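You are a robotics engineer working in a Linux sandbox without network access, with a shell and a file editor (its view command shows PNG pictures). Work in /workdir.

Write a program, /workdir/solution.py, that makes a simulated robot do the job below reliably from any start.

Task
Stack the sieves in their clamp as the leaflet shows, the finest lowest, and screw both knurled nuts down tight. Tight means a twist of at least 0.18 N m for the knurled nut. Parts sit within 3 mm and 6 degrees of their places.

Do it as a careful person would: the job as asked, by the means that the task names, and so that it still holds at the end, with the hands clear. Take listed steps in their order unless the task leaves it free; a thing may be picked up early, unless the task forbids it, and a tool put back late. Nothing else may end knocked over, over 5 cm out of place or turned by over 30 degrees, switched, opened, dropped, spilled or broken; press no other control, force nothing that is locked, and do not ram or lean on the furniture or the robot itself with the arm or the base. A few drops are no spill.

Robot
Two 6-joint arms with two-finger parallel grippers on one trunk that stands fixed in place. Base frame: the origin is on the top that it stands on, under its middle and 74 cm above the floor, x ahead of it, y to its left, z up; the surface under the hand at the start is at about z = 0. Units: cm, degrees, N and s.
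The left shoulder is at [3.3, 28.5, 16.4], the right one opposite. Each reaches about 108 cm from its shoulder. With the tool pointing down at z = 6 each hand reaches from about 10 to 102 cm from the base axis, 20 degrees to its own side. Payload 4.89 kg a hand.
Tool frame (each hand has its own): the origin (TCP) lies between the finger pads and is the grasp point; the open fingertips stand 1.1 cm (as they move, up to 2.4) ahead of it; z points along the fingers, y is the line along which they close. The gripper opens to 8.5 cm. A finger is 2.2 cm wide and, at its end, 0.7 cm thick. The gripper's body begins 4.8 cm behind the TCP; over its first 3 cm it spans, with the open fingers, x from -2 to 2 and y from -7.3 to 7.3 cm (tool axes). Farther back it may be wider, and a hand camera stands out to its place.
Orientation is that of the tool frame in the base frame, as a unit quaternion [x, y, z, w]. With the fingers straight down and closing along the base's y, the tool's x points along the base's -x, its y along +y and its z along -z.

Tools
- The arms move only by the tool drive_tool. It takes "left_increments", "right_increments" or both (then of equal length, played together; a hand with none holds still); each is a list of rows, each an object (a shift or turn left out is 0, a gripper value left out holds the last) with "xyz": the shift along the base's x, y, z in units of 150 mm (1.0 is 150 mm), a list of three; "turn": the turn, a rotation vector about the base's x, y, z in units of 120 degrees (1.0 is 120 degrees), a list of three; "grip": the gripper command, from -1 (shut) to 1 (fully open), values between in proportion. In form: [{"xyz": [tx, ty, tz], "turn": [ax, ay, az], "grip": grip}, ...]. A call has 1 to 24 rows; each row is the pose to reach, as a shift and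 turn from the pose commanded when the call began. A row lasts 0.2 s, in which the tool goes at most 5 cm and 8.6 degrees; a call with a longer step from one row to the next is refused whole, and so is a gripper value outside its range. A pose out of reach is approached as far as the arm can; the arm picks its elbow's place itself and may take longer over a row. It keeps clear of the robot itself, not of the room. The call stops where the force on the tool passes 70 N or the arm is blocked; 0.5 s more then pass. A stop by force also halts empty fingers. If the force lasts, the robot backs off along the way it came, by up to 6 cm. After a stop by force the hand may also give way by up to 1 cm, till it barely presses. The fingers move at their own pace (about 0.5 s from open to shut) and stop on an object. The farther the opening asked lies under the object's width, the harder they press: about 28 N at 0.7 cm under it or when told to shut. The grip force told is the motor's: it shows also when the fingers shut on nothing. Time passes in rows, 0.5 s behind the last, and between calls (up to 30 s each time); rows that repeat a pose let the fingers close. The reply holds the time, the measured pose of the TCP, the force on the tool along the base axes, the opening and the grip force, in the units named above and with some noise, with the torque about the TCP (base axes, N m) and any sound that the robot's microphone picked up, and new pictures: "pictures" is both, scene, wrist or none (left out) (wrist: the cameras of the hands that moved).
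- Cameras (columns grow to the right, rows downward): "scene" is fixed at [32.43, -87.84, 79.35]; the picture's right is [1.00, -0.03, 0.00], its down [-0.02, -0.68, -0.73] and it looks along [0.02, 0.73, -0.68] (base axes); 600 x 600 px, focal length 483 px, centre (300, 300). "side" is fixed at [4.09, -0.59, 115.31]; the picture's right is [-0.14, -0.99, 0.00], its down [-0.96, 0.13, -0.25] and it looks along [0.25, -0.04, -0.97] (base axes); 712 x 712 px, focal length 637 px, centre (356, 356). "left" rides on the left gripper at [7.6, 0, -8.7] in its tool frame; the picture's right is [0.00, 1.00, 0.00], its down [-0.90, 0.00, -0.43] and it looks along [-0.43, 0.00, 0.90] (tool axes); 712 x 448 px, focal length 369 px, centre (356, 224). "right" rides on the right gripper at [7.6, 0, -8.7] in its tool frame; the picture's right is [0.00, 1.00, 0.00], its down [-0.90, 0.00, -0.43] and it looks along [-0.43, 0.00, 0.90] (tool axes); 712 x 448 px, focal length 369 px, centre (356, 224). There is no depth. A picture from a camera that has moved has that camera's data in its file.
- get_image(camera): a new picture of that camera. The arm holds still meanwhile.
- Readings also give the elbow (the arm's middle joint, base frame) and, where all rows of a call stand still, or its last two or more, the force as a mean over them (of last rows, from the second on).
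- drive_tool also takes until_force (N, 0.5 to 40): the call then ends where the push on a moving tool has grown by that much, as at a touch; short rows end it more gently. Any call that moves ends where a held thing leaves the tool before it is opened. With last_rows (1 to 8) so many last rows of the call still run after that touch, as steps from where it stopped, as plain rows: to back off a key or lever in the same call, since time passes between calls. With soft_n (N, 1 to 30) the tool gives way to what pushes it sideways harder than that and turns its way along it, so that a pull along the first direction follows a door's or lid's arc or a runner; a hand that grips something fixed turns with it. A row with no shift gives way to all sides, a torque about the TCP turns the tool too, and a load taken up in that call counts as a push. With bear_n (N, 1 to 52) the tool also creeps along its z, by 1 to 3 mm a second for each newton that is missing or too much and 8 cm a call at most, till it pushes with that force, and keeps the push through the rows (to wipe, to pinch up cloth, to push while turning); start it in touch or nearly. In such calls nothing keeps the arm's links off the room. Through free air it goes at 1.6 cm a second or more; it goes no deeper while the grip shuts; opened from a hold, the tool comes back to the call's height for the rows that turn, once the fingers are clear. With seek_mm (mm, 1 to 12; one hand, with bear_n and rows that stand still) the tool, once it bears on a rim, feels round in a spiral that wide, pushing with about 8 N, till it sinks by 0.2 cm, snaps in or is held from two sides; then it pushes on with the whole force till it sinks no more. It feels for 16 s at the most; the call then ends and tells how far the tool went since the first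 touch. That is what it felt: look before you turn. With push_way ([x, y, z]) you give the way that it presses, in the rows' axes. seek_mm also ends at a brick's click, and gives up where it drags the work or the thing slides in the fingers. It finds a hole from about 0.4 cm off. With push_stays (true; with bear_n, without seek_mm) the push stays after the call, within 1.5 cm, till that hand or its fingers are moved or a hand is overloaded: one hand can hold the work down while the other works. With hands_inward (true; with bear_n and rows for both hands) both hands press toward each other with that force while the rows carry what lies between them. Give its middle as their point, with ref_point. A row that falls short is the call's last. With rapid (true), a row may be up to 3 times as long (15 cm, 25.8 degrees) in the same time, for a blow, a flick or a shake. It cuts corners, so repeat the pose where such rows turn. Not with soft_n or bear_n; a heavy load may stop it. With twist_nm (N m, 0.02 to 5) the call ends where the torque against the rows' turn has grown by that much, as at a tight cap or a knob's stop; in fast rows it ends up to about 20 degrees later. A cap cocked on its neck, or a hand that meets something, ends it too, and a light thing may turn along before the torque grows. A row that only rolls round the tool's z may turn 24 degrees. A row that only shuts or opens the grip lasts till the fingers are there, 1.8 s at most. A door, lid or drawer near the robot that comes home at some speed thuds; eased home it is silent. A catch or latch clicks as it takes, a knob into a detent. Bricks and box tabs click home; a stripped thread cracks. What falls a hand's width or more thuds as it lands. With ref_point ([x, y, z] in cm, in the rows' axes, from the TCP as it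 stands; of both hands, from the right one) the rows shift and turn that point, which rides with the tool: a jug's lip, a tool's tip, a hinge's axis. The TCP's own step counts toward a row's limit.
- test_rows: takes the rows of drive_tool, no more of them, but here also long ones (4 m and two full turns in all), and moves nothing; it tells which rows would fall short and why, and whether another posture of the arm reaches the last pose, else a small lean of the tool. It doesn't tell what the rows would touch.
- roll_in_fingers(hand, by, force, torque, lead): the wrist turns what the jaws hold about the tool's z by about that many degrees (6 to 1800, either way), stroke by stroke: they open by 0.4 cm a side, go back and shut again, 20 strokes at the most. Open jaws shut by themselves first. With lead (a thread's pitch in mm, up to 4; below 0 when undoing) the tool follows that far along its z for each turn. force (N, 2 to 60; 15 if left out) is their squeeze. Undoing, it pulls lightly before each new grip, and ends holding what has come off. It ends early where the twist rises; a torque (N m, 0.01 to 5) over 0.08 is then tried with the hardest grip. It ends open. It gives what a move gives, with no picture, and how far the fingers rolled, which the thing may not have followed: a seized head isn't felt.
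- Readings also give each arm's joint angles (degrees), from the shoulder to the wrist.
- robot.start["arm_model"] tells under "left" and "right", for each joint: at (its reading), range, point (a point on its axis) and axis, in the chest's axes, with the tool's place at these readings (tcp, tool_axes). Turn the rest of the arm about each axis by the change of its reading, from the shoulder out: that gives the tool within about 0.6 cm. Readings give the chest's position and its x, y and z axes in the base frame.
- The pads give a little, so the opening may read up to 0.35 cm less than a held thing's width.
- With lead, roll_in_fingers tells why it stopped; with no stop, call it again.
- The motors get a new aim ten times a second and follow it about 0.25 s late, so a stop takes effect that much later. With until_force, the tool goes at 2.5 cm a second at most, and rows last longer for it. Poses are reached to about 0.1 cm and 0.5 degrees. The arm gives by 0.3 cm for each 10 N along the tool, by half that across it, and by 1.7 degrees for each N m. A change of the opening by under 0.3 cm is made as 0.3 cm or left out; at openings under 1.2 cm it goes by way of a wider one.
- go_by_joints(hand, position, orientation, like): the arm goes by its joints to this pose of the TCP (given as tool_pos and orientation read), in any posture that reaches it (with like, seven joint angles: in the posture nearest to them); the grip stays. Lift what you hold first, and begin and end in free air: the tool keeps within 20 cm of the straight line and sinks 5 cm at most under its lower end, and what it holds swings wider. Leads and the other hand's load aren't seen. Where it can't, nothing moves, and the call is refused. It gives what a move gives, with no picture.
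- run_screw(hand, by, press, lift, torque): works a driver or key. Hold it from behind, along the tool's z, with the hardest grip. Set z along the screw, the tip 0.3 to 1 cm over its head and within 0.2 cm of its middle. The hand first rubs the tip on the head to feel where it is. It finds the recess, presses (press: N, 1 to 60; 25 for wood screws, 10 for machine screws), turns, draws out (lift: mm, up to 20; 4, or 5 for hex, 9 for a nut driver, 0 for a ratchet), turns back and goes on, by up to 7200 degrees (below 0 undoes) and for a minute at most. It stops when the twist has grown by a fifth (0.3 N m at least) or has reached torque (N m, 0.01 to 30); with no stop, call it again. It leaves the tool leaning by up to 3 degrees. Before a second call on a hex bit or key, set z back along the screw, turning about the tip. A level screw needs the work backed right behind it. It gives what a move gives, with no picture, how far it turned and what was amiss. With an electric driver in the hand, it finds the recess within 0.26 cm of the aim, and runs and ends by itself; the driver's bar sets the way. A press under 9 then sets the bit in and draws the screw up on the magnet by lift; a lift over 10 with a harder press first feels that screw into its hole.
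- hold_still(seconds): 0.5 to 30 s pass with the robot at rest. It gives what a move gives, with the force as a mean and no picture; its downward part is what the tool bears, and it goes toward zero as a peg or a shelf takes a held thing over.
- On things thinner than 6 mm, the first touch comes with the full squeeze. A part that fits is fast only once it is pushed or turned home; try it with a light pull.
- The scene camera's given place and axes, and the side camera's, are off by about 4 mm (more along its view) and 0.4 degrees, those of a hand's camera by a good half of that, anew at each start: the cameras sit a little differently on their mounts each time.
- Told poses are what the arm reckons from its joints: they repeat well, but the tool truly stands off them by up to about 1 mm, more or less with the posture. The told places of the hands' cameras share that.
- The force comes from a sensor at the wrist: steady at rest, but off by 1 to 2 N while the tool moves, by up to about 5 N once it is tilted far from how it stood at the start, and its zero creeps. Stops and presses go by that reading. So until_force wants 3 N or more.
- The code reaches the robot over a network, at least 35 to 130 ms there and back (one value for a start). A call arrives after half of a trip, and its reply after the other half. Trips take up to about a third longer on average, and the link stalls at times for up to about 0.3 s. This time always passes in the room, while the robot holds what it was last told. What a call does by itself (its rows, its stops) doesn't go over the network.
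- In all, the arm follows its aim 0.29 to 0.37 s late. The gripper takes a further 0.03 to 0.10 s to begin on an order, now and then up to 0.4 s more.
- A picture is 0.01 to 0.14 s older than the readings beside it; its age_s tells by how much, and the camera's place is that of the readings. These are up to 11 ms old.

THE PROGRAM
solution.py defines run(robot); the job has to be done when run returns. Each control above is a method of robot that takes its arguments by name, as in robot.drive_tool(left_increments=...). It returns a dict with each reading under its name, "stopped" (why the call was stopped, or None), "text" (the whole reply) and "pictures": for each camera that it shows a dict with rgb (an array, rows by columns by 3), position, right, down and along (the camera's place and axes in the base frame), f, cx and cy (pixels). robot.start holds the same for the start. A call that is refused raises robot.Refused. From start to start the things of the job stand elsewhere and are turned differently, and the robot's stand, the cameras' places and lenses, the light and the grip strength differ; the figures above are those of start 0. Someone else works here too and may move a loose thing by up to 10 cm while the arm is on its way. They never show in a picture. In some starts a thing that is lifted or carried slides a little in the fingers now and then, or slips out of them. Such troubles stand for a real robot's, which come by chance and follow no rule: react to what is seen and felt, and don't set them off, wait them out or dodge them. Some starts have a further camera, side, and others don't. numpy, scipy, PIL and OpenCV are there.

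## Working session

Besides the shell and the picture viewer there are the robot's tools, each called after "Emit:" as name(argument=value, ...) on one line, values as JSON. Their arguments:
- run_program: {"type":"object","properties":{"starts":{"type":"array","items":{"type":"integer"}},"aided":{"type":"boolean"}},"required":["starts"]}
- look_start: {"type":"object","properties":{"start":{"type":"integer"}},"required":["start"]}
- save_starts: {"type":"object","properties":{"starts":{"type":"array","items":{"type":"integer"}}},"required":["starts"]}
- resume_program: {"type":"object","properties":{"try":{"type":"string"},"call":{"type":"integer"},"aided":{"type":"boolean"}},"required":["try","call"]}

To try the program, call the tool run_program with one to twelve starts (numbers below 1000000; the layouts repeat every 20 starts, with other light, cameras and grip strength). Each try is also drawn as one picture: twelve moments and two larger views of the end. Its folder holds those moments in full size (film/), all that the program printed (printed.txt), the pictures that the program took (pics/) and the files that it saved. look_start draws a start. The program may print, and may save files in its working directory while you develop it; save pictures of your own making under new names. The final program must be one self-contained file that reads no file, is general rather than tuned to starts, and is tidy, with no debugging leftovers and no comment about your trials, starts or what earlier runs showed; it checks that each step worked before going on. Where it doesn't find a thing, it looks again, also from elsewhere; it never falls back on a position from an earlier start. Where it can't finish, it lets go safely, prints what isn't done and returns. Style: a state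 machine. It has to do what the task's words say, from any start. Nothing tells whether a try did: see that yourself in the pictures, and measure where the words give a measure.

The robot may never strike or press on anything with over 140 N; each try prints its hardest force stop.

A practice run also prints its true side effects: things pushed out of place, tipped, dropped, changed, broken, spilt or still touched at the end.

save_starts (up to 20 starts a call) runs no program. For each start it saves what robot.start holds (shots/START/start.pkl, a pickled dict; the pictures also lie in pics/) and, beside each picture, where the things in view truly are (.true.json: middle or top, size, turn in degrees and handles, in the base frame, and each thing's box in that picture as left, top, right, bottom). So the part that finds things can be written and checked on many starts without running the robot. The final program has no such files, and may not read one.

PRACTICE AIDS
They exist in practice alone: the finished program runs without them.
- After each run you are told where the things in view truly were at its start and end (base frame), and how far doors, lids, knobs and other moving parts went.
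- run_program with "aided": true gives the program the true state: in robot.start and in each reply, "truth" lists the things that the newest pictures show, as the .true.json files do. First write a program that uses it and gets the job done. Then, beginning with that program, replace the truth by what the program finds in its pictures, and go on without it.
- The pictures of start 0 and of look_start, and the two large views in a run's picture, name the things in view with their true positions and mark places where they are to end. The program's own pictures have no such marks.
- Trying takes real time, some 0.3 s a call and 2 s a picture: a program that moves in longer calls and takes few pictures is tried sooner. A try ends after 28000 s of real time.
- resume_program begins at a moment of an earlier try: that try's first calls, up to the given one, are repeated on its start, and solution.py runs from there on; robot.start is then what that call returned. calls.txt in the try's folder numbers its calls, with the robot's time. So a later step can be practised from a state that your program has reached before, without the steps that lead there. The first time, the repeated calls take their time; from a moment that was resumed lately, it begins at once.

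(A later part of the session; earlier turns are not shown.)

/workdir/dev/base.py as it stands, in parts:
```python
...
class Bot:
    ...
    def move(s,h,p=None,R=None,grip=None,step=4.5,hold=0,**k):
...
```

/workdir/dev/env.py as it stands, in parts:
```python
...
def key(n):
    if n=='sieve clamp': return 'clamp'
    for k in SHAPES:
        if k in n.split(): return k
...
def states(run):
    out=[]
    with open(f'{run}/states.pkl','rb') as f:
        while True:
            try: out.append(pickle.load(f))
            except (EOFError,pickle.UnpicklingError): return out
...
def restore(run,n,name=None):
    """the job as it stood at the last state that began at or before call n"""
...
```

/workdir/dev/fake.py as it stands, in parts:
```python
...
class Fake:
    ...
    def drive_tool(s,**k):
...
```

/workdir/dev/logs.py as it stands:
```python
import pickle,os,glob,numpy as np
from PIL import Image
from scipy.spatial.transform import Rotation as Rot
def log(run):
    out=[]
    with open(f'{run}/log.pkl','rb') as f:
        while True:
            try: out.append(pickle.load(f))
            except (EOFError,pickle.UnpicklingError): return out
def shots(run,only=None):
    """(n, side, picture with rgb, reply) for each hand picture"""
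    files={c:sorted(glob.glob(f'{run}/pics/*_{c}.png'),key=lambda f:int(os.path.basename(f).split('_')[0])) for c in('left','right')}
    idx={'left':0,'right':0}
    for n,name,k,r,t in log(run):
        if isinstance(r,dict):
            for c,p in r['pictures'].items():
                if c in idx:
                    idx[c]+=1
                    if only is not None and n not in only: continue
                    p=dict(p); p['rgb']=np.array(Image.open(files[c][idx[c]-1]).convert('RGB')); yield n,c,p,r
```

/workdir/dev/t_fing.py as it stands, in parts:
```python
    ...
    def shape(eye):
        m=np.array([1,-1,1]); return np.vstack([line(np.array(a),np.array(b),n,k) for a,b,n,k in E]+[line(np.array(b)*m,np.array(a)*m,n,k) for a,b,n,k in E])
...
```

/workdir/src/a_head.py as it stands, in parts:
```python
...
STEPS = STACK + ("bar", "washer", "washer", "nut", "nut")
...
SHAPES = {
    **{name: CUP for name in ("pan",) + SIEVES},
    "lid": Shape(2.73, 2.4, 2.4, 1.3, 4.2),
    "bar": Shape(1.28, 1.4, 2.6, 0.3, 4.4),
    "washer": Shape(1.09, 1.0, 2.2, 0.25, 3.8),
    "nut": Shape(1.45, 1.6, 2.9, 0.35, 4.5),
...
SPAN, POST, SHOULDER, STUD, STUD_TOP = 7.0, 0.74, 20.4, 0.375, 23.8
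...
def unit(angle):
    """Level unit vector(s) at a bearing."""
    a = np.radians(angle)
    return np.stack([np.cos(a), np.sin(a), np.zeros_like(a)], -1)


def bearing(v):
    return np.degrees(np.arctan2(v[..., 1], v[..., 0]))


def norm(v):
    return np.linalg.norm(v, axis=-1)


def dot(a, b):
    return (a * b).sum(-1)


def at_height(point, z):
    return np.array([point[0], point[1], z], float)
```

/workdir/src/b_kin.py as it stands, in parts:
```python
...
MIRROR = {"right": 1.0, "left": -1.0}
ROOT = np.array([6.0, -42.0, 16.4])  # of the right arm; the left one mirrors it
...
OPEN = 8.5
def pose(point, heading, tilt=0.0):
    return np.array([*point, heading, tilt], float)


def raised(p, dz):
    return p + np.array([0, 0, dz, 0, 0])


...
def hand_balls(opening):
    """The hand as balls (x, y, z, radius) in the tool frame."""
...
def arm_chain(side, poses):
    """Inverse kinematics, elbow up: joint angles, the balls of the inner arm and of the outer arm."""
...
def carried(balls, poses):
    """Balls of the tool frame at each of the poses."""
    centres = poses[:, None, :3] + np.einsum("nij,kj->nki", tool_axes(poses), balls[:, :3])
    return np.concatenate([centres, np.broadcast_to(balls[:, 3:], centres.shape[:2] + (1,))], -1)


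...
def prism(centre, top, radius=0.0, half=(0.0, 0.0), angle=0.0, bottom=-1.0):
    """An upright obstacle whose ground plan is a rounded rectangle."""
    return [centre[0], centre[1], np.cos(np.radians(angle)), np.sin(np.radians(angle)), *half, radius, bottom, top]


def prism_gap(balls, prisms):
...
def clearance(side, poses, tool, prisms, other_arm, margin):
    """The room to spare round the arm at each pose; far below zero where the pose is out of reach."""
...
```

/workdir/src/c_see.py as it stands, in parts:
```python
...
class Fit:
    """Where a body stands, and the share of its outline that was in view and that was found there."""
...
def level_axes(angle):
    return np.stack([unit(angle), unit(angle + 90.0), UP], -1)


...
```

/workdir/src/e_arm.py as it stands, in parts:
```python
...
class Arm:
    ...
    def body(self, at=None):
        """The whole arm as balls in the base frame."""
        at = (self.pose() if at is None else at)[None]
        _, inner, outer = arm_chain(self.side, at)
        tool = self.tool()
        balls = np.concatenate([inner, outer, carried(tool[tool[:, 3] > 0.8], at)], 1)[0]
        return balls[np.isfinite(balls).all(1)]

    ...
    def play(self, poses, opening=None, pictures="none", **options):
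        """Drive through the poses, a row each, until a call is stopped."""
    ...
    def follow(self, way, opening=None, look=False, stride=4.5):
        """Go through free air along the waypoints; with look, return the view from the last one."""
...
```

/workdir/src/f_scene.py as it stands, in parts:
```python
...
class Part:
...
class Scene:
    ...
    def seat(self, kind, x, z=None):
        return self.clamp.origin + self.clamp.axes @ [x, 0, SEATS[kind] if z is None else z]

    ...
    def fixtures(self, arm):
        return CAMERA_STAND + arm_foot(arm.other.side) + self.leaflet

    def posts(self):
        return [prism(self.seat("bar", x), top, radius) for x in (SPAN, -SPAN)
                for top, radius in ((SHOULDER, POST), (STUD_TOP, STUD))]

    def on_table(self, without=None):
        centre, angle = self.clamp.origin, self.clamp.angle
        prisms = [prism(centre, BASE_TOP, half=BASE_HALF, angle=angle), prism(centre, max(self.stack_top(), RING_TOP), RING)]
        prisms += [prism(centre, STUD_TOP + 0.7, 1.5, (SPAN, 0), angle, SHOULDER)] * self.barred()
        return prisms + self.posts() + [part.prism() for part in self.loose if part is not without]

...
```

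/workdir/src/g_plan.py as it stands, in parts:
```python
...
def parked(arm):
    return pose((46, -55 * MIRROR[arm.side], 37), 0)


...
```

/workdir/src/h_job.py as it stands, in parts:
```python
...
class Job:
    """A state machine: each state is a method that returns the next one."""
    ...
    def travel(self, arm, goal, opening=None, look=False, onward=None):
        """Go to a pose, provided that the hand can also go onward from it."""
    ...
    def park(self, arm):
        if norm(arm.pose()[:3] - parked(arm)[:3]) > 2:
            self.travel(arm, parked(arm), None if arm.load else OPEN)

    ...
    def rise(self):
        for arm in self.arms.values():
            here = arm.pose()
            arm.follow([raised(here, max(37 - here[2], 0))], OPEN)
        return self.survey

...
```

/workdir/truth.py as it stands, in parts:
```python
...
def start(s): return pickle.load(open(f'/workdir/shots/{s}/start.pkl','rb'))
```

```bash
cd /workdir && cat > dev/t_events.py <<'E'
exec(open('dev/env.py').read())
for run in sys.argv[1:]:
    try: L=log(run); S=states(run)
    except Exception as e: continue
    last={}; ev=[]
    def state(n): 
        s=[x for x in S if x[0]<n]; return (s[-1][1], STEPS[min(len(s[-1][2]['placed']),13)]) if s else None
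    for n,name,k,r,t in L:
        if not isinstance(r,dict): continue
        if r.get('stopped') and 'left the tool' in r['stopped']:
            side='left' if 'left hand' in r['stopped'] else 'right'
            print(run[-10:],'SLIP call',n,state(n),r[side+'_tool_pos'])
        for th in r.get('truth') or []:
            nm=th['name']
            if key(nm) in('washer','nut',None): continue
            c=np.array(th['centre'])
            if nm in last and norm(c[:2]-last[nm][1][:2])>0.7 and abs(c[2]-last[nm][1][2])<0.2 and c[2]<12.5 and (c[2]<2 or 'clamp' in nm):
                print(run[-10:],'moved',nm,'between calls',last[nm][0],n,state(n),last[nm][1],c,round(float(norm(c-last[nm][1])),1),'yaw',last[nm][2],th.get('yaw'))
            last[nm]=(n,c,th.get('yaw'))
E
python dev/t_events.py runs/009_* runs/011_* 2>&1 | cut -c1-200
```

```text
009_start2 moved green sieve between calls 56 57 ('approach', 'green') [19.4 15.8  1.3] [11.  16.6  1.3] 8.4 yaw -72.0 -84.0
009_start3 SLIP call 106 ('grasp', 'red') [29.9, -41.39, 8.13]
11_start40 moved collecting pan between calls 15 16 ('approach', 'pan') [17.1  2.   1.3] [9.4 6.2 1.3] 8.8 yaw -95.0 -98.0
11_start41 SLIP call 54 ('grasp', 'blue') [38.91, 36.99, 8.02]
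11_start41 moved blue sieve between calls 53 54 ('grasp', 'blue') [39.  37.   1.3] [38.  36.2  1.4] 1.3 yaw -108.0 -109.0
11_start42 moved blue sieve between calls 50 51 ('grasp', 'blue') [42.4 17.6  1.3] [41.  26.8  1.3] 9.3 yaw -99.0 -94.0
11_start50 moved green sieve between calls 86 87 ('approach', 'green') [15.8  5.3  1.3] [14.3 14.6  1.3] 9.4 yaw -81.0 -71.0
11_start51 SLIP call 111 ('lower', 'green') [25.84, 1.06, 15.26]
11_start53 moved teal sieve between calls 145 146 ('grasp', 'teal') [ 31.5 -48.4   1.3] [ 26.1 -47.    1.3] 5.6 yaw -74.0 -79.0
11_start53 SLIP call 288 ('recover', 'bar') [24.02, -10.7, 30.45]
```

```bash
cd /workdir && grep -n "refit_clamp\|SETBACK\|SEARCH" runs/011_start42/trace.txt | head -20; python - <<'E'
exec(open('dev/env.py').read())
L=log('runs/011_start42'); prev=None
for n,name,k,r,t in L:
    if isinstance(r,dict):
        for th in r.get('truth') or []:
            if th['name']=='sieve clamp':
                cur=(tuple(th['centre']),th['yaw'])
                if cur!=prev: print(n,cur,r['left_tool_pos'],r['right_tool_pos'])
                prev=cur
E
grep -n -B12 -A12 "left the tool" runs/011_start51/trace.txt | cut -c1-170 | head -40
```

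```text
9:[20 34s]    refit_clamp 1.21 [24.02 -8.73  0.  ] a-122.1 tilt0.3 v0.83 f0.90
11:[22 40s]    refit_clamp 0.05 [24.  -8.7 -0. ] a-122.0 tilt0.2 v0.80 f0.90
14:[23 42s]    refit_clamp 0.05 [23.91 -8.79 -0.  ] a-122.1 tilt0.0 v0.34 f0.70
28:[41 77s]    refit_clamp 0.04 [23.96 -8.71 -0.  ] a-122.0 tilt0.2 v0.77 f0.82
31:[42 80s]    refit_clamp 0.05 [23.89 -8.73 -0.  ] a-122.1 tilt0.0 v0.41 f0.55
44:[62 119s]    refit_clamp 0.05 [23.92 -8.78 -0.  ] a-122.0 tilt0.0 v0.83 f0.86
47:[63 122s]    refit_clamp 0.05 [23.97 -8.79  0.  ] a-122.1 tilt0.1 v0.48 f0.77
56:[77 153s]    refit_clamp 0.03 [23.97 -8.72 -0.  ] a-121.9 tilt0.2 v0.83 f0.86
59:[78 156s]    refit_clamp 0.08 [23.92 -8.76 -0.  ] a-121.5 tilt0.1 v0.50 f0.58
68:[92 186s]    refit_clamp 0.09 [23.95 -8.75  0.  ] a-121.9 tilt0.1 v0.76 f0.90
71:[93 189s]    refit_clamp 0.08 [23.91 -8.74  0.  ] a-122.0 tilt0.1 v0.53 f0.78
86:[119 245s]    refit_clamp 0.04 [23.94 -8.75 -0.  ] a-122.0 tilt0.1 v0.74 f0.84
89:[120 247s]    refit_clamp 0.01 [23.94 -8.74 -0.  ] a-122.0 tilt0.1 v0.55 f0.86
98:[134 317s]    refit_clamp 0.04 [23.89 -8.72 -0.  ] a-121.9 tilt0.1 v0.84 f0.83
101:[135 319s]    refit_clamp 0.03 [23.93 -8.74  0.  ] a-122.0 tilt0.1 v0.67 f0.61
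116:[161 374s]    refit_clamp 0.08 [24.   -8.78  0.  ] a-122.0 tilt0.1 v0.83 f0.86
119:[162 377s]    refit_clamp 0.02 [23.96 -8.74 -0.  ] a-121.9 tilt0.0 v0.78 f0.75
134:[188 430s]    refit_clamp 0.05 [23.91 -8.74 -0.  ] a-122.1 tilt0.0 v1.00 f0.68
137:[189 433s]    refit_clamp 0.03 [23.91 -8.79 -0.  ] a-122.0 tilt0.1 v0.84 f0.74
146:[203 463s]    refit_clamp 0.03 [23.95 -8.76 -0.  ] a-122.0 tilt0.0 v0.35 f0.75
0 ((24.6, -9.7, 11.9), -115.0) [55.58, 7.6, 34.19] [50.56, -33.0, 33.07]
15 ((24.4, -9.2, 12.0), -118.0) [45.98, 55.03, 36.98] [18.12, 6.84, 3.01]
16 ((23.9, -8.8, 11.9), -122.0) [45.98, 55.02, 36.97] [18.15, 6.81, 2.97]
249 ((24.0, -8.9, 11.9), -123.0) [46.01, 55.01, 37.03] [20.31, -14.67, 24.52]
61-[92 177s] GRASP green left pick [ 12.61  16.33   3.14 320.   -15.  ] place None None part [12.4  16.51  0.  ] None
62-[93 182s]    feel False dz 0.05 F [0.4, -0.5, 0.4]
63-[96 187s] SET_ASIDE green 
64-[98 191s]    check_hold False [-0.5   0.02  3.11] tilt -14.7 f0.86 a 202.0 w 5.6
65-[100 197s]    feel True dz 0.38 F [0.1, -1.0, 0.9]
66-[102 200s] APPROACH green 
67-[104 203s] GRASP green left pick [ 38.03  16.05   2.99 -53.     0.  ] place 0.0 -51.27513175283784 part [38.03 16.05  0.  ] 162.0
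68-[105 207s]    feel False dz 0.08 F [0.5, 0.3, 0.9]
69-[108 212s] CARRY green 
70-[110 216s]    check_hold True [-0.08  0.01  3.36] tilt -0.8 f1.00 a 215.0 w 5.47
71-[110 216s]    refit_clamp 0.03 [25.84  1.   -0.  ] a-106.9 tilt0.2 v0.81 f0.86
72-[110 216s] LOWER green 
73:[111 218s]    stop: stopped in row 8 (left hand): the held thing left the tool; the commanded pose is now the 
74:[111 218s] SETBACK the left arm was stopped: stopped in row 8 (left hand): the held thing left the tool; the commanded pose is now the measured one
75-[111 218s] RECOVER green 
76-[114 223s] SURVEY green 
77-[124 241s]    take_stock missing ['green'] washer:2.29 washer:2.21 nut:2.07 yellow:2.07 red:1.84 orange:1.47 bar:1.28 lid:1.11 nut:1.05
78-[126 244s]    take_stock missing ['green'] washer:2.80 nut:2.41 yellow:2.40 red:2.30 washer:2.21 orange:1.74 nut:1.34 lid:1.32 bar:1.28
79-[128 249s]    take_stock missing ['green'] washer:3.14 yellow:2.82 red:2.71 nut:2.71 washer:2.21 orange:1.74 nut:1.34 lid:1.32 bar:1.28
80-[130 252s]    take_stock missing ['green'] washer:3.63 yellow:3.26 red:3.17 nut:3.05 washer:2.69 orange:1.74 nut:1.70 lid:1.32 bar:1.28
81-[132 257s]    take_stock missing ['green'] washer:3.63 nut:3.49 red:3.45 yellow:3.43 washer:3.13 orange:2.22 lid:1.78 bar:1.76 nut:1.70
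82-[134 261s]    take_stock missing ['green'] washer:3.63 washer:3.63 nut:3.49 red:3.45 yellow:3.43 orange:2.68 lid:1.78 bar:1.76 nut:1.70
83-[136 265s]    take_stock missing ['green'] washer:4.13 washer:4.08 nut:3.91 yellow:3.85 red:3.45 orange:3.12 bar:2.26 nut:2.24 lid:1.78
84-[136 265s] APPROACH green 
85-[136 265s] SETBACK no green is in view
86-[136 265s] RECOVER green 
```

```bash
cd /workdir && head -12 runs/011_start42/trace.txt | cut -c1-200; python - <<'E'
exec(open('dev/env.py').read())
run='runs/011_start42'
L={x[0]:x for x in log(run)}
for n in range(12,21):
    r=L[n][3]
    if 'time_s' in r: print(n,L[n][1],r['right_tool_pos'],r['right_wrist_force'],r['right_moment'],r['right_joint angles'],r['right_elbow'],r['stopped'])
job=restore(run,15); sc=job.scene; arm=job.arms['right']
print(sc.clamp.origin,sc.clamp.angle,[sc.seat('bar',x) for x in (7,-7)])
p=job.move.pick[None]
j,inner,outer=arm_chain('right',p); hand=carried(hand_balls(7.0),p)
for nm,B in(('inner',inner),('outer',outer),('hand',hand)):
    g=[prism_gap(B[:,i:i+1],sc.posts())[0] for i in range(B.shape[1])]
    i=int(np.argmin(g)); print(nm,i,B[0,i],g[i])
print(j)
E
ls runs/011_start42/film
```

```text
[0 0s] RISE pan 
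[2 2s] SURVEY pan 
[12 18s]    take_stock missing [] washer:1.88 washer:1.88 blue:1.68 orange:1.67 yellow:1.64 red:1.63 green:1.56 purple:1.30 nut:1.26 lid:1.23 bar:1.20 teal:1.15 nut:0.88 pan:0.86
[12 18s] APPROACH pan 
[14 23s] GRASP pan right pick [18.17  6.84  2.99 50.    0.  ] place 0.0 20.21992328466638 part [18.17  6.84  0.  ] None
[15 27s]    feel False dz 0.02 F [-0.1, 0.3, 1.5]
[18 31s] CARRY pan 
[20 34s]    check_hold False [-0.03  0.01  2.99] tilt 0.0 f0.68 a None w 5.56
[20 34s]    refit_clamp 1.21 [24.02 -8.73  0.  ] a-122.1 tilt0.3 v0.83 f0.90
[22 40s]    check_hold False [-0.03  0.01  2.99] tilt 0.0 f0.68 a None w 5.56
[22 40s]    refit_clamp 0.05 [24.  -8.7 -0. ] a-122.0 tilt0.2 v0.80 f0.90
[22 40s] LOWER pan 
12 drive_tool [39.95, -17.97, 36.98] [0.2, -0.3, 0.2] [0.02, 0.03, 0.0] [13.2, 0.6, 0.0, 83.3, 59.4, 84.8, 12.0] [6.29, -41.2, 58.9] None
14 drive_tool [18.18, 6.85, 8.01] [-0.4, -0.2, 0.7] [0.04, -0.04, 0.0] [60.5, 12.2, 0.0, 118.8, 130.9, 90.0, 10.4] [9.8, -33.8, 57.89] None
15 drive_tool [18.12, 6.84, 3.01] [-0.1, 0.3, 1.5] [-0.04, 0.01, 0.0] [60.6, 17.7, 0.0, 121.5, 139.2, 90.0, 10.4] [11.69, -30.41, 56.89] None
16 drive_tool [18.15, 6.81, 2.97] [-0.6, 0.5, -0.1] [-0.07, -0.08, 0.01] [60.6, 17.7, 0.0, 121.6, 139.3, 90.0, 10.9] [11.69, -30.41, 56.89] None
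17 drive_tool [18.14, 6.81, 2.99] [-0.7, 0.3, 0.9] [-0.01, -0.06, 0.0] [60.6, 17.7, 0.0, 121.6, 139.3, 90.0, 10.9] [11.69, -30.41, 56.89] None
18 drive_tool [18.19, 6.9, 7.9] [-0.2, -0.2, -0.7] [0.05, -0.01, -0.02] [60.6, 12.3, 0.0, 118.8, 131.0, 90.0, 10.5] [9.82, -33.69, 57.9] None
20 drive_tool [24.74, -9.72, 29.61] [0.0, 0.0, -0.4] [0.02, 0.01, 0.01] [38.8, -19.7, 0.0, 113.5, 93.8, 89.9, 18.3] [-5.58, -50.38, 56.41] None
[24.74 -9.69  0.  ] -114.78007671533362 [array([ 21.8 , -16.05,  20.4 ]), array([27.67, -3.34, 20.4 ])]
inner 0 [  6.  -42.   16.4   6.3] 23.342466995993636
outer 10 [24.32 -8.11 27.19  4.3 ] 2.121062998664619
hand 21 [22.62  2.58  8.87  0.95] 6.089097323044123
[[ 60.57  17.71 121.54 139.26  90.    10.57]]
00_0s.png
01_23s.png
02_58s.png
03_83s.png
04_110s.png
05_143s.png
06_193s.png
07_239s.png
08_328s.png
09_406s.png
10_535s.png
11_629s.png
```

View /workdir/runs/011_start42/film/01_23s.png

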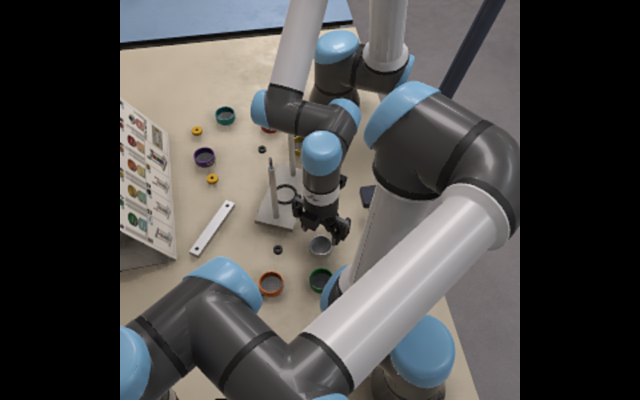

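```bash
cd /workdir && python - <<'E'
exec(open('dev/env.py').read())
run='runs/011_start42'
job=restore(run,15); sc=job.scene; arm=job.arms['right']
p=job.move.pick[None]
j,inner,outer=arm_chain('right',p)
for i,b in enumerate(outer[0]): print(i,b,round(prism_gap(outer[:,i:i+1],sc.posts())[0],2))
print(start(42)['arm_model']['right'])
E
```

```text
0 [ 11.48 -30.25  56.88   6.  ] 31.28
1 [  5.39 -26.81  56.88   6.  ] 32.28
2 [  0.16 -23.86  56.88   6.  ] 34.08
3 [ 13.79 -28.02  53.32   4.3 ] 28.39
4 [ 15.29 -25.18  49.59   4.3 ] 23.67
5 [ 16.8  -22.33  45.85   4.3 ] 19.05
6 [ 18.3  -19.49  42.12   4.3 ] 14.57
7 [ 19.81 -16.64  38.39   4.3 ] 10.39
8 [ 21.31 -13.8   34.65   4.3 ] 6.72
9 [ 22.81 -10.95  30.92   4.3 ] 4.3
10 [24.32 -8.11 27.19  4.3 ] 2.12
11 [25.88 -8.99 27.19  4.2 ] 2.31
12 [21.09 -6.29 27.19  4.2 ] 3.43
13 [17.17 -4.08 27.19  4.2 ] 6.5
14 [13.26 -1.87 27.19  4.2 ] 10.31
15 [15.71  2.49 27.19  4.1 ] 9.26Traceback (most recent call last):
  File "<stdin>", line 7, in <module>
  File "/workdir/truth.py", line 8, in start
    def start(s): return pickle.load(open(f'/workdir/shots/{s}/start.pkl','rb'))
                                     ~~~~^^^^^^^^^^^^^^^^^^^^^^^^^^^^^^^^^^^^^^
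FileNotFoundError: [Errno 2] No such file or directory: '/workdir/shots/42/start.pkl'
```

```bash
cd /workdir && sed -n '33,42p' runs/011_start42/trace.txt | cut -c1-200; python - <<'E'
exec(open('dev/env.py').read())
for run,nm,a,b,side in (('runs/011_start42','blue sieve',46,56,'left'),('runs/011_start53','teal sieve',141,150,'right'),('runs/011_start40','collecting pan',12,19,'right'),('runs/011_start50','green sieve',84,90,'left'),('runs/009_start2','green sieve',53,60,'left'),('runs/011_start42','sieve clamp',12,19,'right')):
    print(run,nm)
    for n,name,k,r,t in log(run):
        if a<=n<=b and isinstance(r,dict) and 'time_s' in r:
            th=[x for x in r.get('truth') or [] if x['name']==nm]
            print('  ',n,r['time_s'],'pic' if r['pictures'] else '   ',r['left_tool_pos'],r['right_tool_pos'],(th[0]['centre'],th[0]['yaw']) if th else None)
E
```

```text
[43 83s] RELEASE purple 
[46 87s]    release (array([ 0.05, -0.07,  0.03]), np.float64(0.43108748161099547), np.float64(0.9626168224299065))
[46 87s] APPROACH blue 
[50 94s] GRASP blue left pick [ 42.44  17.56   2.99 -43.     0.  ] place 0.0 -67.09710223840484 part [42.44 17.56  0.  ] 172.0
[51 98s]    feel False dz 0.03 F [0.5, 0.1, 1.2]
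[52 100s] APPROACH blue 
[54 101s] APPROACH blue 
[56 104s] GRASP blue left pick [ 40.99  26.75   2.99 -38.     0.  ] place 0.0 -67.09710223840484 part [40.99 26.75  0.  ] 177.0
[57 109s]    feel False dz -0.07 F [-0.7, 0.7, 1.1]
[60 114s] CARRY blue 
runs/011_start42 blue sieve
   46 87.3     [45.99, 55.02, 36.97] [24.0, -8.83, 29.21] ([42.4, 17.6, 1.3], -99.0)
   48 90.9     [45.99, 55.02, 36.97] [45.96, -54.96, 37.0] ([42.4, 17.6, 1.3], -99.0)
   50 94.3 pic [42.41, 17.71, 7.95] [45.96, -54.98, 37.01] ([42.4, 17.6, 1.3], -99.0)
   51 98.2 pic [42.43, 17.59, 3.02] [45.97, -54.97, 37.0] ([41.0, 26.8, 1.3], -94.0)
   52 99.5     [42.42, 17.63, 8.03] [45.97, -54.96, 37.0] ([41.0, 26.8, 1.3], -94.0)
   54 101.3 pic [42.49, 17.48, 7.91] [45.97, -54.97, 37.0] ([41.0, 26.8, 1.3], -94.0)
   56 104.1 pic [40.95, 26.76, 8.05] [45.98, -54.96, 37.01] ([41.0, 26.8, 1.3], -94.0)
runs/011_start53 teal sieve
   141 340.3     [23.74, -10.53, 29.16] [45.96, -55.0, 36.97] ([31.5, -48.4, 1.3], -74.0)
   143 346.3     [46.02, 54.99, 37.0] [45.96, -55.0, 36.97] ([31.5, -48.4, 1.3], -74.0)
   145 349.9 pic [46.02, 54.99, 37.0] [31.61, -48.88, 8.2] ([31.5, -48.4, 1.3], -74.0)
   146 355.1 pic [46.02, 54.99, 37.0] [31.73, -48.52, 3.11] ([26.1, -47.0, 1.3], -79.0)
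   147 357.0     [46.02, 54.99, 37.0] [31.72, -48.52, 8.12] ([26.1, -47.0, 1.3], -79.0)
   149 359.9 pic [46.02, 54.99, 37.0] [31.79, -48.57, 8.12] ([26.1, -47.0, 1.3], -79.0)
runs/011_start40 collecting pan
   12 18.6 pic [45.96, 54.99, 36.98] [39.97, -18.0, 36.98] ([17.1, 2.0, 1.3], -95.0)
   14 22.8     [45.97, 54.98, 36.98] [46.02, -55.06, 37.02] ([17.1, 2.0, 1.3], -95.0)
   16 27.0 pic [17.2, 1.93, 8.05] [46.02, -55.09, 37.02] ([9.4, 6.2, 1.3], -98.0)
   18 34.0 pic [10.19, 6.05, 8.14] [46.03, -55.07, 37.02] ([9.4, 6.2, 1.3], -98.0)
runs/011_start50 green sieve
   85 172.4     [46.02, 55.04, 36.95] [45.97, -54.97, 37.0] ([15.8, 5.3, 1.3], -81.0)
   87 177.2 pic [15.99, 5.36, 7.96] [45.97, -54.99, 37.0] ([14.3, 14.6, 1.3], -71.0)
   89 180.3 pic [14.26, 14.57, 7.99] [45.98, -54.96, 37.0] ([14.3, 14.6, 1.3], -71.0)
   90 184.3 pic [14.29, 14.55, 3.02] [45.97, -54.99, 37.0] ([14.3, 14.6, 1.3], -71.0)
runs/009_start2 green sieve
   53 131.8     [46.06, 55.02, 36.97] [24.64, -9.74, 10.95] ([19.4, 15.8, 1.3], -72.0)
   54 133.1 pic [46.06, 55.01, 36.97] [24.58, -9.72, 14.45] ([19.4, 15.8, 1.3], -72.0)
   55 134.9     [46.06, 55.01, 36.97] [24.59, -9.73, 29.23] ([19.4, 15.8, 1.3], -72.0)
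   56 138.4     [46.06, 55.01, 36.97] [46.0, -55.03, 36.94] ([19.4, 15.8, 1.3], -72.0)
   57 142.2 pic [19.47, 15.98, 7.99] [45.99, -55.0, 36.94] ([11.0, 16.6, 1.3], -84.0)
   58 144.1 pic [19.5, 15.99, 16.99] [46.0, -54.98, 36.94] ([11.0, 16.6, 1.3], -84.0)
   59 146.8 pic [11.27, 16.4, 8.15] [45.99, -55.0, 36.94] ([11.0, 16.6, 1.3], -84.0)
   60 151.1 pic [11.25, 16.36, 3.14] [46.0, -54.99, 36.94] ([11.0, 16.6, 1.3], -84.0)
runs/011_start42 sieve clamp
   12 17.9 pic [45.98, 55.04, 36.97] [39.95, -17.97, 36.98] ([24.6, -9.7, 11.9], -115.0)
   14 23.4 pic [45.99, 55.03, 36.97] [18.18, 6.85, 8.01] ([24.6, -9.7, 11.9], -115.0)
   15 27.1 pic [45.98, 55.03, 36.98] [18.12, 6.84, 3.01] ([24.4, -9.2, 12.0], -118.0)
   16 28.2     [45.98, 55.02, 36.97] [18.15, 6.81, 2.97] ([23.9, -8.8, 11.9], -122.0)
   17 29.5 pic [45.99, 55.02, 36.97] [18.14, 6.81, 2.99] ([23.9, -8.8, 11.9], -122.0)
   18 30.9     [45.99, 55.02, 36.97] [18.19, 6.9, 7.9] ([23.9, -8.8, 11.9], -122.0)
```

```bash
cd /workdir && cp solution.py /tmp/solution_dev_prev.py && cat > solution.py <<'E'
def run(robot):
    def show(tag, r):
        c=[t for t in r['truth'] if t['name']=='sieve clamp']
        print(tag, r['time_s'], r['right_tool_pos'], r['right_wrist_force'], (c[0]['centre'], c[0]['yaw']) if c else None)
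    show('start', robot.start)
    show('hold', robot.hold_still(seconds=6))
    for i in range(10):
        show('down', robot.drive_tool(right_increments=[{'xyz':[0,0,-0.5/15]}], pictures='none'))
        show('  hold', robot.hold_still(seconds=2))
E
```

```text
(no output)
```

Emit:
resume_program(try="011_start42", call=14, aided=true)

```text
start 42: the program ran to its end; ended at 65 s after 21 calls; force stops 0; side effects: sieve frame is still touched; picture: runs/012_start42/film.png
truly, at the start (base frame, cm): sieve clamp middle [24.6, -9.7, 11.9], turned -115.0 degrees; collecting pan middle [18.1, 6.9, 1.3], turned -89.0 degrees; purple sieve middle [44.3, -26.2, 1.3], turned -140.0 degrees; blue sieve middle [42.4, 17.6, 1.3], turned -99.0 degrees; teal sieve middle [37.9, -41.0, 1.3], turned -88.0 degrees; green sieve middle [19.4, 15.8, 1.3], turned -72.0 degrees; yellow sieve middle [18.3, -26.0, 1.3], turned -94.0 degrees; orange sieve middle [30.9, 14.8, 1.3], turned -99.0 degrees; red sieve middle [25.5, -35.8, 1.3], turned -64.0 degrees; sieve lid middle [20.1, 27.9, 1.2], turned -87.0 degrees; clamp bar middle [43.3, -3.3, 0.7], turned -125.0 degrees; thick washer middle [28.3, 5.3, 0.5], turned -82.0 degrees; thick washer middle [28.8, -27.4, 0.5], turned -101.0 degrees; knurled nut middle [42.7, -18.6, 0.8], turned 141.0 degrees; knurled nut middle [46.1, -36.8, 0.8], turned -168.0 degrees; leaflet middle [62.8, -16.2, 13.3], turned -87.0 degrees
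truly, at the end (base frame, cm): sieve clamp middle [23.9, -8.8, 11.9], turned -122.0 degrees; collecting pan middle [18.1, 6.9, 1.3], turned -89.0 degrees; purple sieve middle [44.3, -26.2, 1.3], turned -140.0 degrees; blue sieve middle [42.4, 17.6, 1.3], turned -99.0 degrees; teal sieve middle [37.9, -41.0, 1.3], turned -88.0 degrees; green sieve middle [19.4, 15.8, 1.3], turned -72.0 degrees; yellow sieve middle [18.3, -26.0, 1.3], turned -94.0 degrees; orange sieve middle [30.9, 14.8, 1.3], turned -99.0 degrees; red sieve middle [25.5, -35.8, 1.3], turned -64.0 degrees; sieve lid middle [20.1, 27.9, 1.2], turned -87.0 degrees; clamp bar middle [43.3, -3.3, 0.7], turned -125.0 degrees; thick washer middle [28.3, 5.3, 0.5], turned -82.0 degrees; thick washer middle [28.8, -27.4, 0.5], turned -101.0 degrees; knurled nut middle [42.7, -18.6, 0.8], turned 141.0 degrees; knurled nut middle [46.1, -36.8, 0.8], turned -168.0 degrees
start 23.4 [18.19, 6.82, 8.01] [-0.4, -0.2, 0.7] ([24.6, -9.7, 11.9], -115.0)
hold 30.0 [18.19, 6.82, 8.01] [-0.4, -0.1, 0.9] ([24.6, -9.7, 11.9], -115.0)
down 30.9 [18.19, 6.84, 7.51] [-0.1, -0.3, 0.9] ([24.6, -9.7, 11.9], -115.0)
  hold 33.5 [18.19, 6.84, 7.52] [-0.2, -0.4, 0.7] ([24.6, -9.7, 11.9], -115.0)
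down 34.4 [18.18, 6.86, 7.0] [0.1, -0.5, 0.2] ([24.6, -9.7, 11.9], -115.0)
  hold 37.0 [18.18, 6.86, 7.0] [0.1, -0.5, 0.5] ([24.6, -9.7, 11.9], -115.0)
down 38.0 [18.18, 6.84, 6.47] [-1.1, -0.1, 0.7] ([24.6, -9.7, 11.9], -115.0)
  hold 40.6 [18.19, 6.85, 6.48] [-1.6, -0.3, 0.5] ([24.6, -9.7, 11.9], -115.0)
down 41.5 [18.2, 6.87, 5.96] [-1.2, -0.4, 0.9] ([24.6, -9.7, 11.9], -115.0)
  hold 44.1 [18.19, 6.87, 5.98] [-1.0, -0.4, 0.8] ([24.6, -9.7, 11.9], -115.0)
down 45.0 [18.18, 6.85, 5.46] [-0.9, -0.2, 1.2] ([24.6, -9.7, 11.9], -115.0)
  hold 47.6 [18.18, 6.84, 5.47] [-0.8, -0.4, 1.1] ([24.6, -9.7, 11.9], -115.0)
down 48.5 [18.2, 6.85, 5.02] [-0.5, -0.6, 1.0] ([24.6, -9.7, 11.9], -115.0)
  hold 51.1 [18.19, 6.84, 5.01] [-0.3, -0.6, 1.1] ([24.6, -9.7, 11.9], -115.0)
down 52.0 [18.19, 6.85, 4.47] [-0.6, 0.2, 0.7] ([24.6, -9.7, 11.9], -115.0)
  hold 54.5 [18.2, 6.86, 4.49] [-0.5, 0.2, 0.7] ([24.6, -9.7, 11.9], -115.0)
down 55.4 [18.23, 6.88, 3.98] [-0.8, 0.5, 0.5] ([24.6, -9.7, 11.9], -115.0)
  hold 58.0 [18.22, 6.87, 3.98] [-0.8, 0.2, 0.5] ([24.6, -9.7, 11.9], -115.0)
down 58.9 [18.25, 6.96, 3.7] [0.0, -0.2, 0.3] ([24.6, -9.6, 12.0], -115.0)
  hold 61.5 [18.25, 6.97, 3.69] [0.2, -0.2, 0.4] ([24.6, -9.6, 12.0], -115.0)
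down 62.4 [18.11, 6.84, 3.06] [-0.3, 0.0, 0.8] ([24.6, -9.5, 12.1], -116.0)
  hold 65.0 [18.13, 6.84, 3.04] [-0.2, -0.4, 0.9] ([23.9, -8.8, 11.9], -122.0)
```

View /workdir/runs/012_start42/film.png

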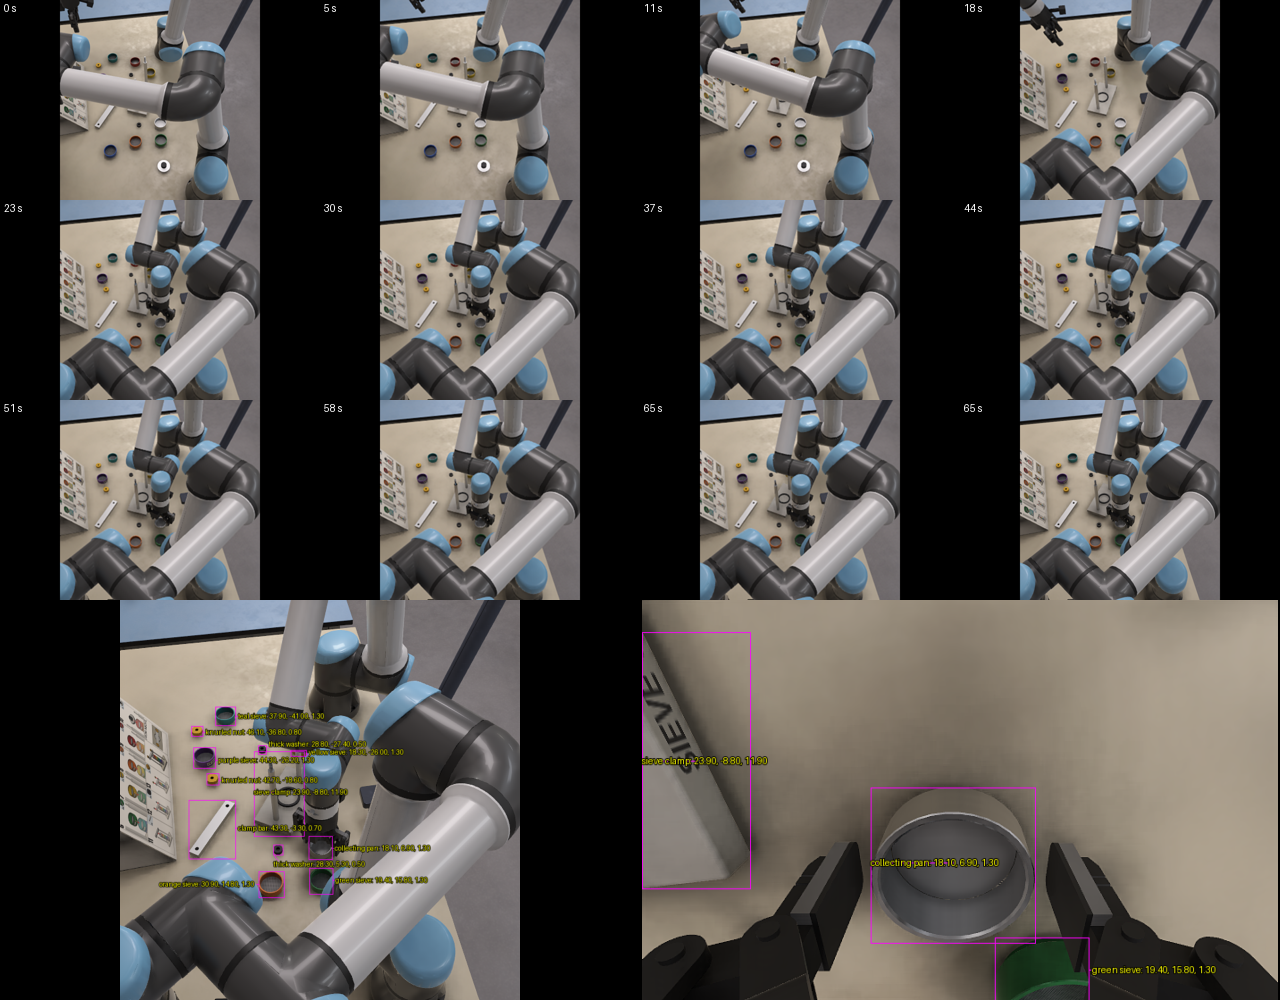

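```bash
cd /workdir && cat > dev/e6.py <<'E'

import pickle, zlib
def _key(n):
    if n=='sieve clamp': return 'clamp'
    for k in SHAPES:
        if k in n.split(): return k
def run(robot):
    job=Job(robot); sc=job.scene; T=robot.start['truth']
    def clamp(r): return [t for t in r['truth'] if t['name']=='sieve clamp'][0]
    def setclamp(r):
        c=clamp(r); sc.clamp=Fit(at_height(c['centre'],0),level_axes(float(c['yaw'])))
    setclamp(robot.start)
    sc.loose=[Part(_key(t['name']),at_height(t['centre'],0),float(t['yaw'])) for t in T if _key(t['name']) not in (None,'clamp')]
    job.rise()
    rng=np.random.default_rng(zlib.crc32(str(T[0]).encode()))
    grid_=[(a,l) for a in (-10,-7,-4,0,3,5.5,7.5) for l in (-7,-4,0,4,8,12.7,16,19)]
    rng.shuffle(grid_); out=[]; done=0
    for a,l in grid_:
        if done>=13: break
        for side,x in [(s,x) for s in (('right','left') if done<7 else ('left','right')) for x in (7,-7)]:
            arm=job.arms[side]; m=MIRROR[side]; stud=sc.seat('bar',x,STUD_TOP); s=stud*[1,m,1]-ROOT
            pan=bearing(s)-np.degrees(np.arcsin((0.7+l)/norm(s[:2])))
            tcp=(ROOT+unit(pan)*(dot(s,unit(pan))-a+10)+13.4*unit(pan+90))*[1,m,1]
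            P=np.array([pose(at_height(tcp,2.2),pan*m+h) for h in (0,45,-45,90,-90)])
            hand=hand_balls(8.5); H=carried(hand[:-3],P)
            ok=(prism_gap(H,sc.on_table()+sc.fixtures(arm))>0.4)&(prism_gap(carried(hand,P),sc.posts())>2.5)&(clearance(side,P,hand,sc.fixtures(arm),arm.other.body(parked(arm.other)),0.5)>0)
            _,_,outer=arm_chain(side,P[:1])
            if not ok.any() or prism_gap(outer,[prism(sc.seat('bar',-x),STUD_TOP,STUD)])[0]<4.5: continue
            p=P[ok.argmax()]
            try:
                job.park(arm.other); job.travel(arm,raised(p,28),OPEN); arm.follow([raised(p,8)])
                c0=clamp(job.link.readings); hit=None
                for z in np.arange(7.6,-0.01,-0.4):
                    r=arm.play(raised(p,z)[None]); c=clamp(r)
                    if norm(np.array(c['centre'])-c0['centre'])>0.05 or c['yaw']!=c0['yaw'] or arm.pose()[2]>p[2]+z+0.17: hit=arm.pose()[2]+24.2-STUD_TOP; break
                out.append((side,a,l,hit,arm.pose()[2]+24.2-STUD_TOP,r[side+'_joint angles'],r[side+'_wrist_force'])); done+=1
                arm.follow([raised(p,28)]); setclamp(job.link.readings)
            except Setback as e: out.append(str(e))
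            break
    pickle.dump(out,open('env.pkl','wb'))
E
cat src/*.py dev/e6.py > solution.py
```

```text
(no output)
```

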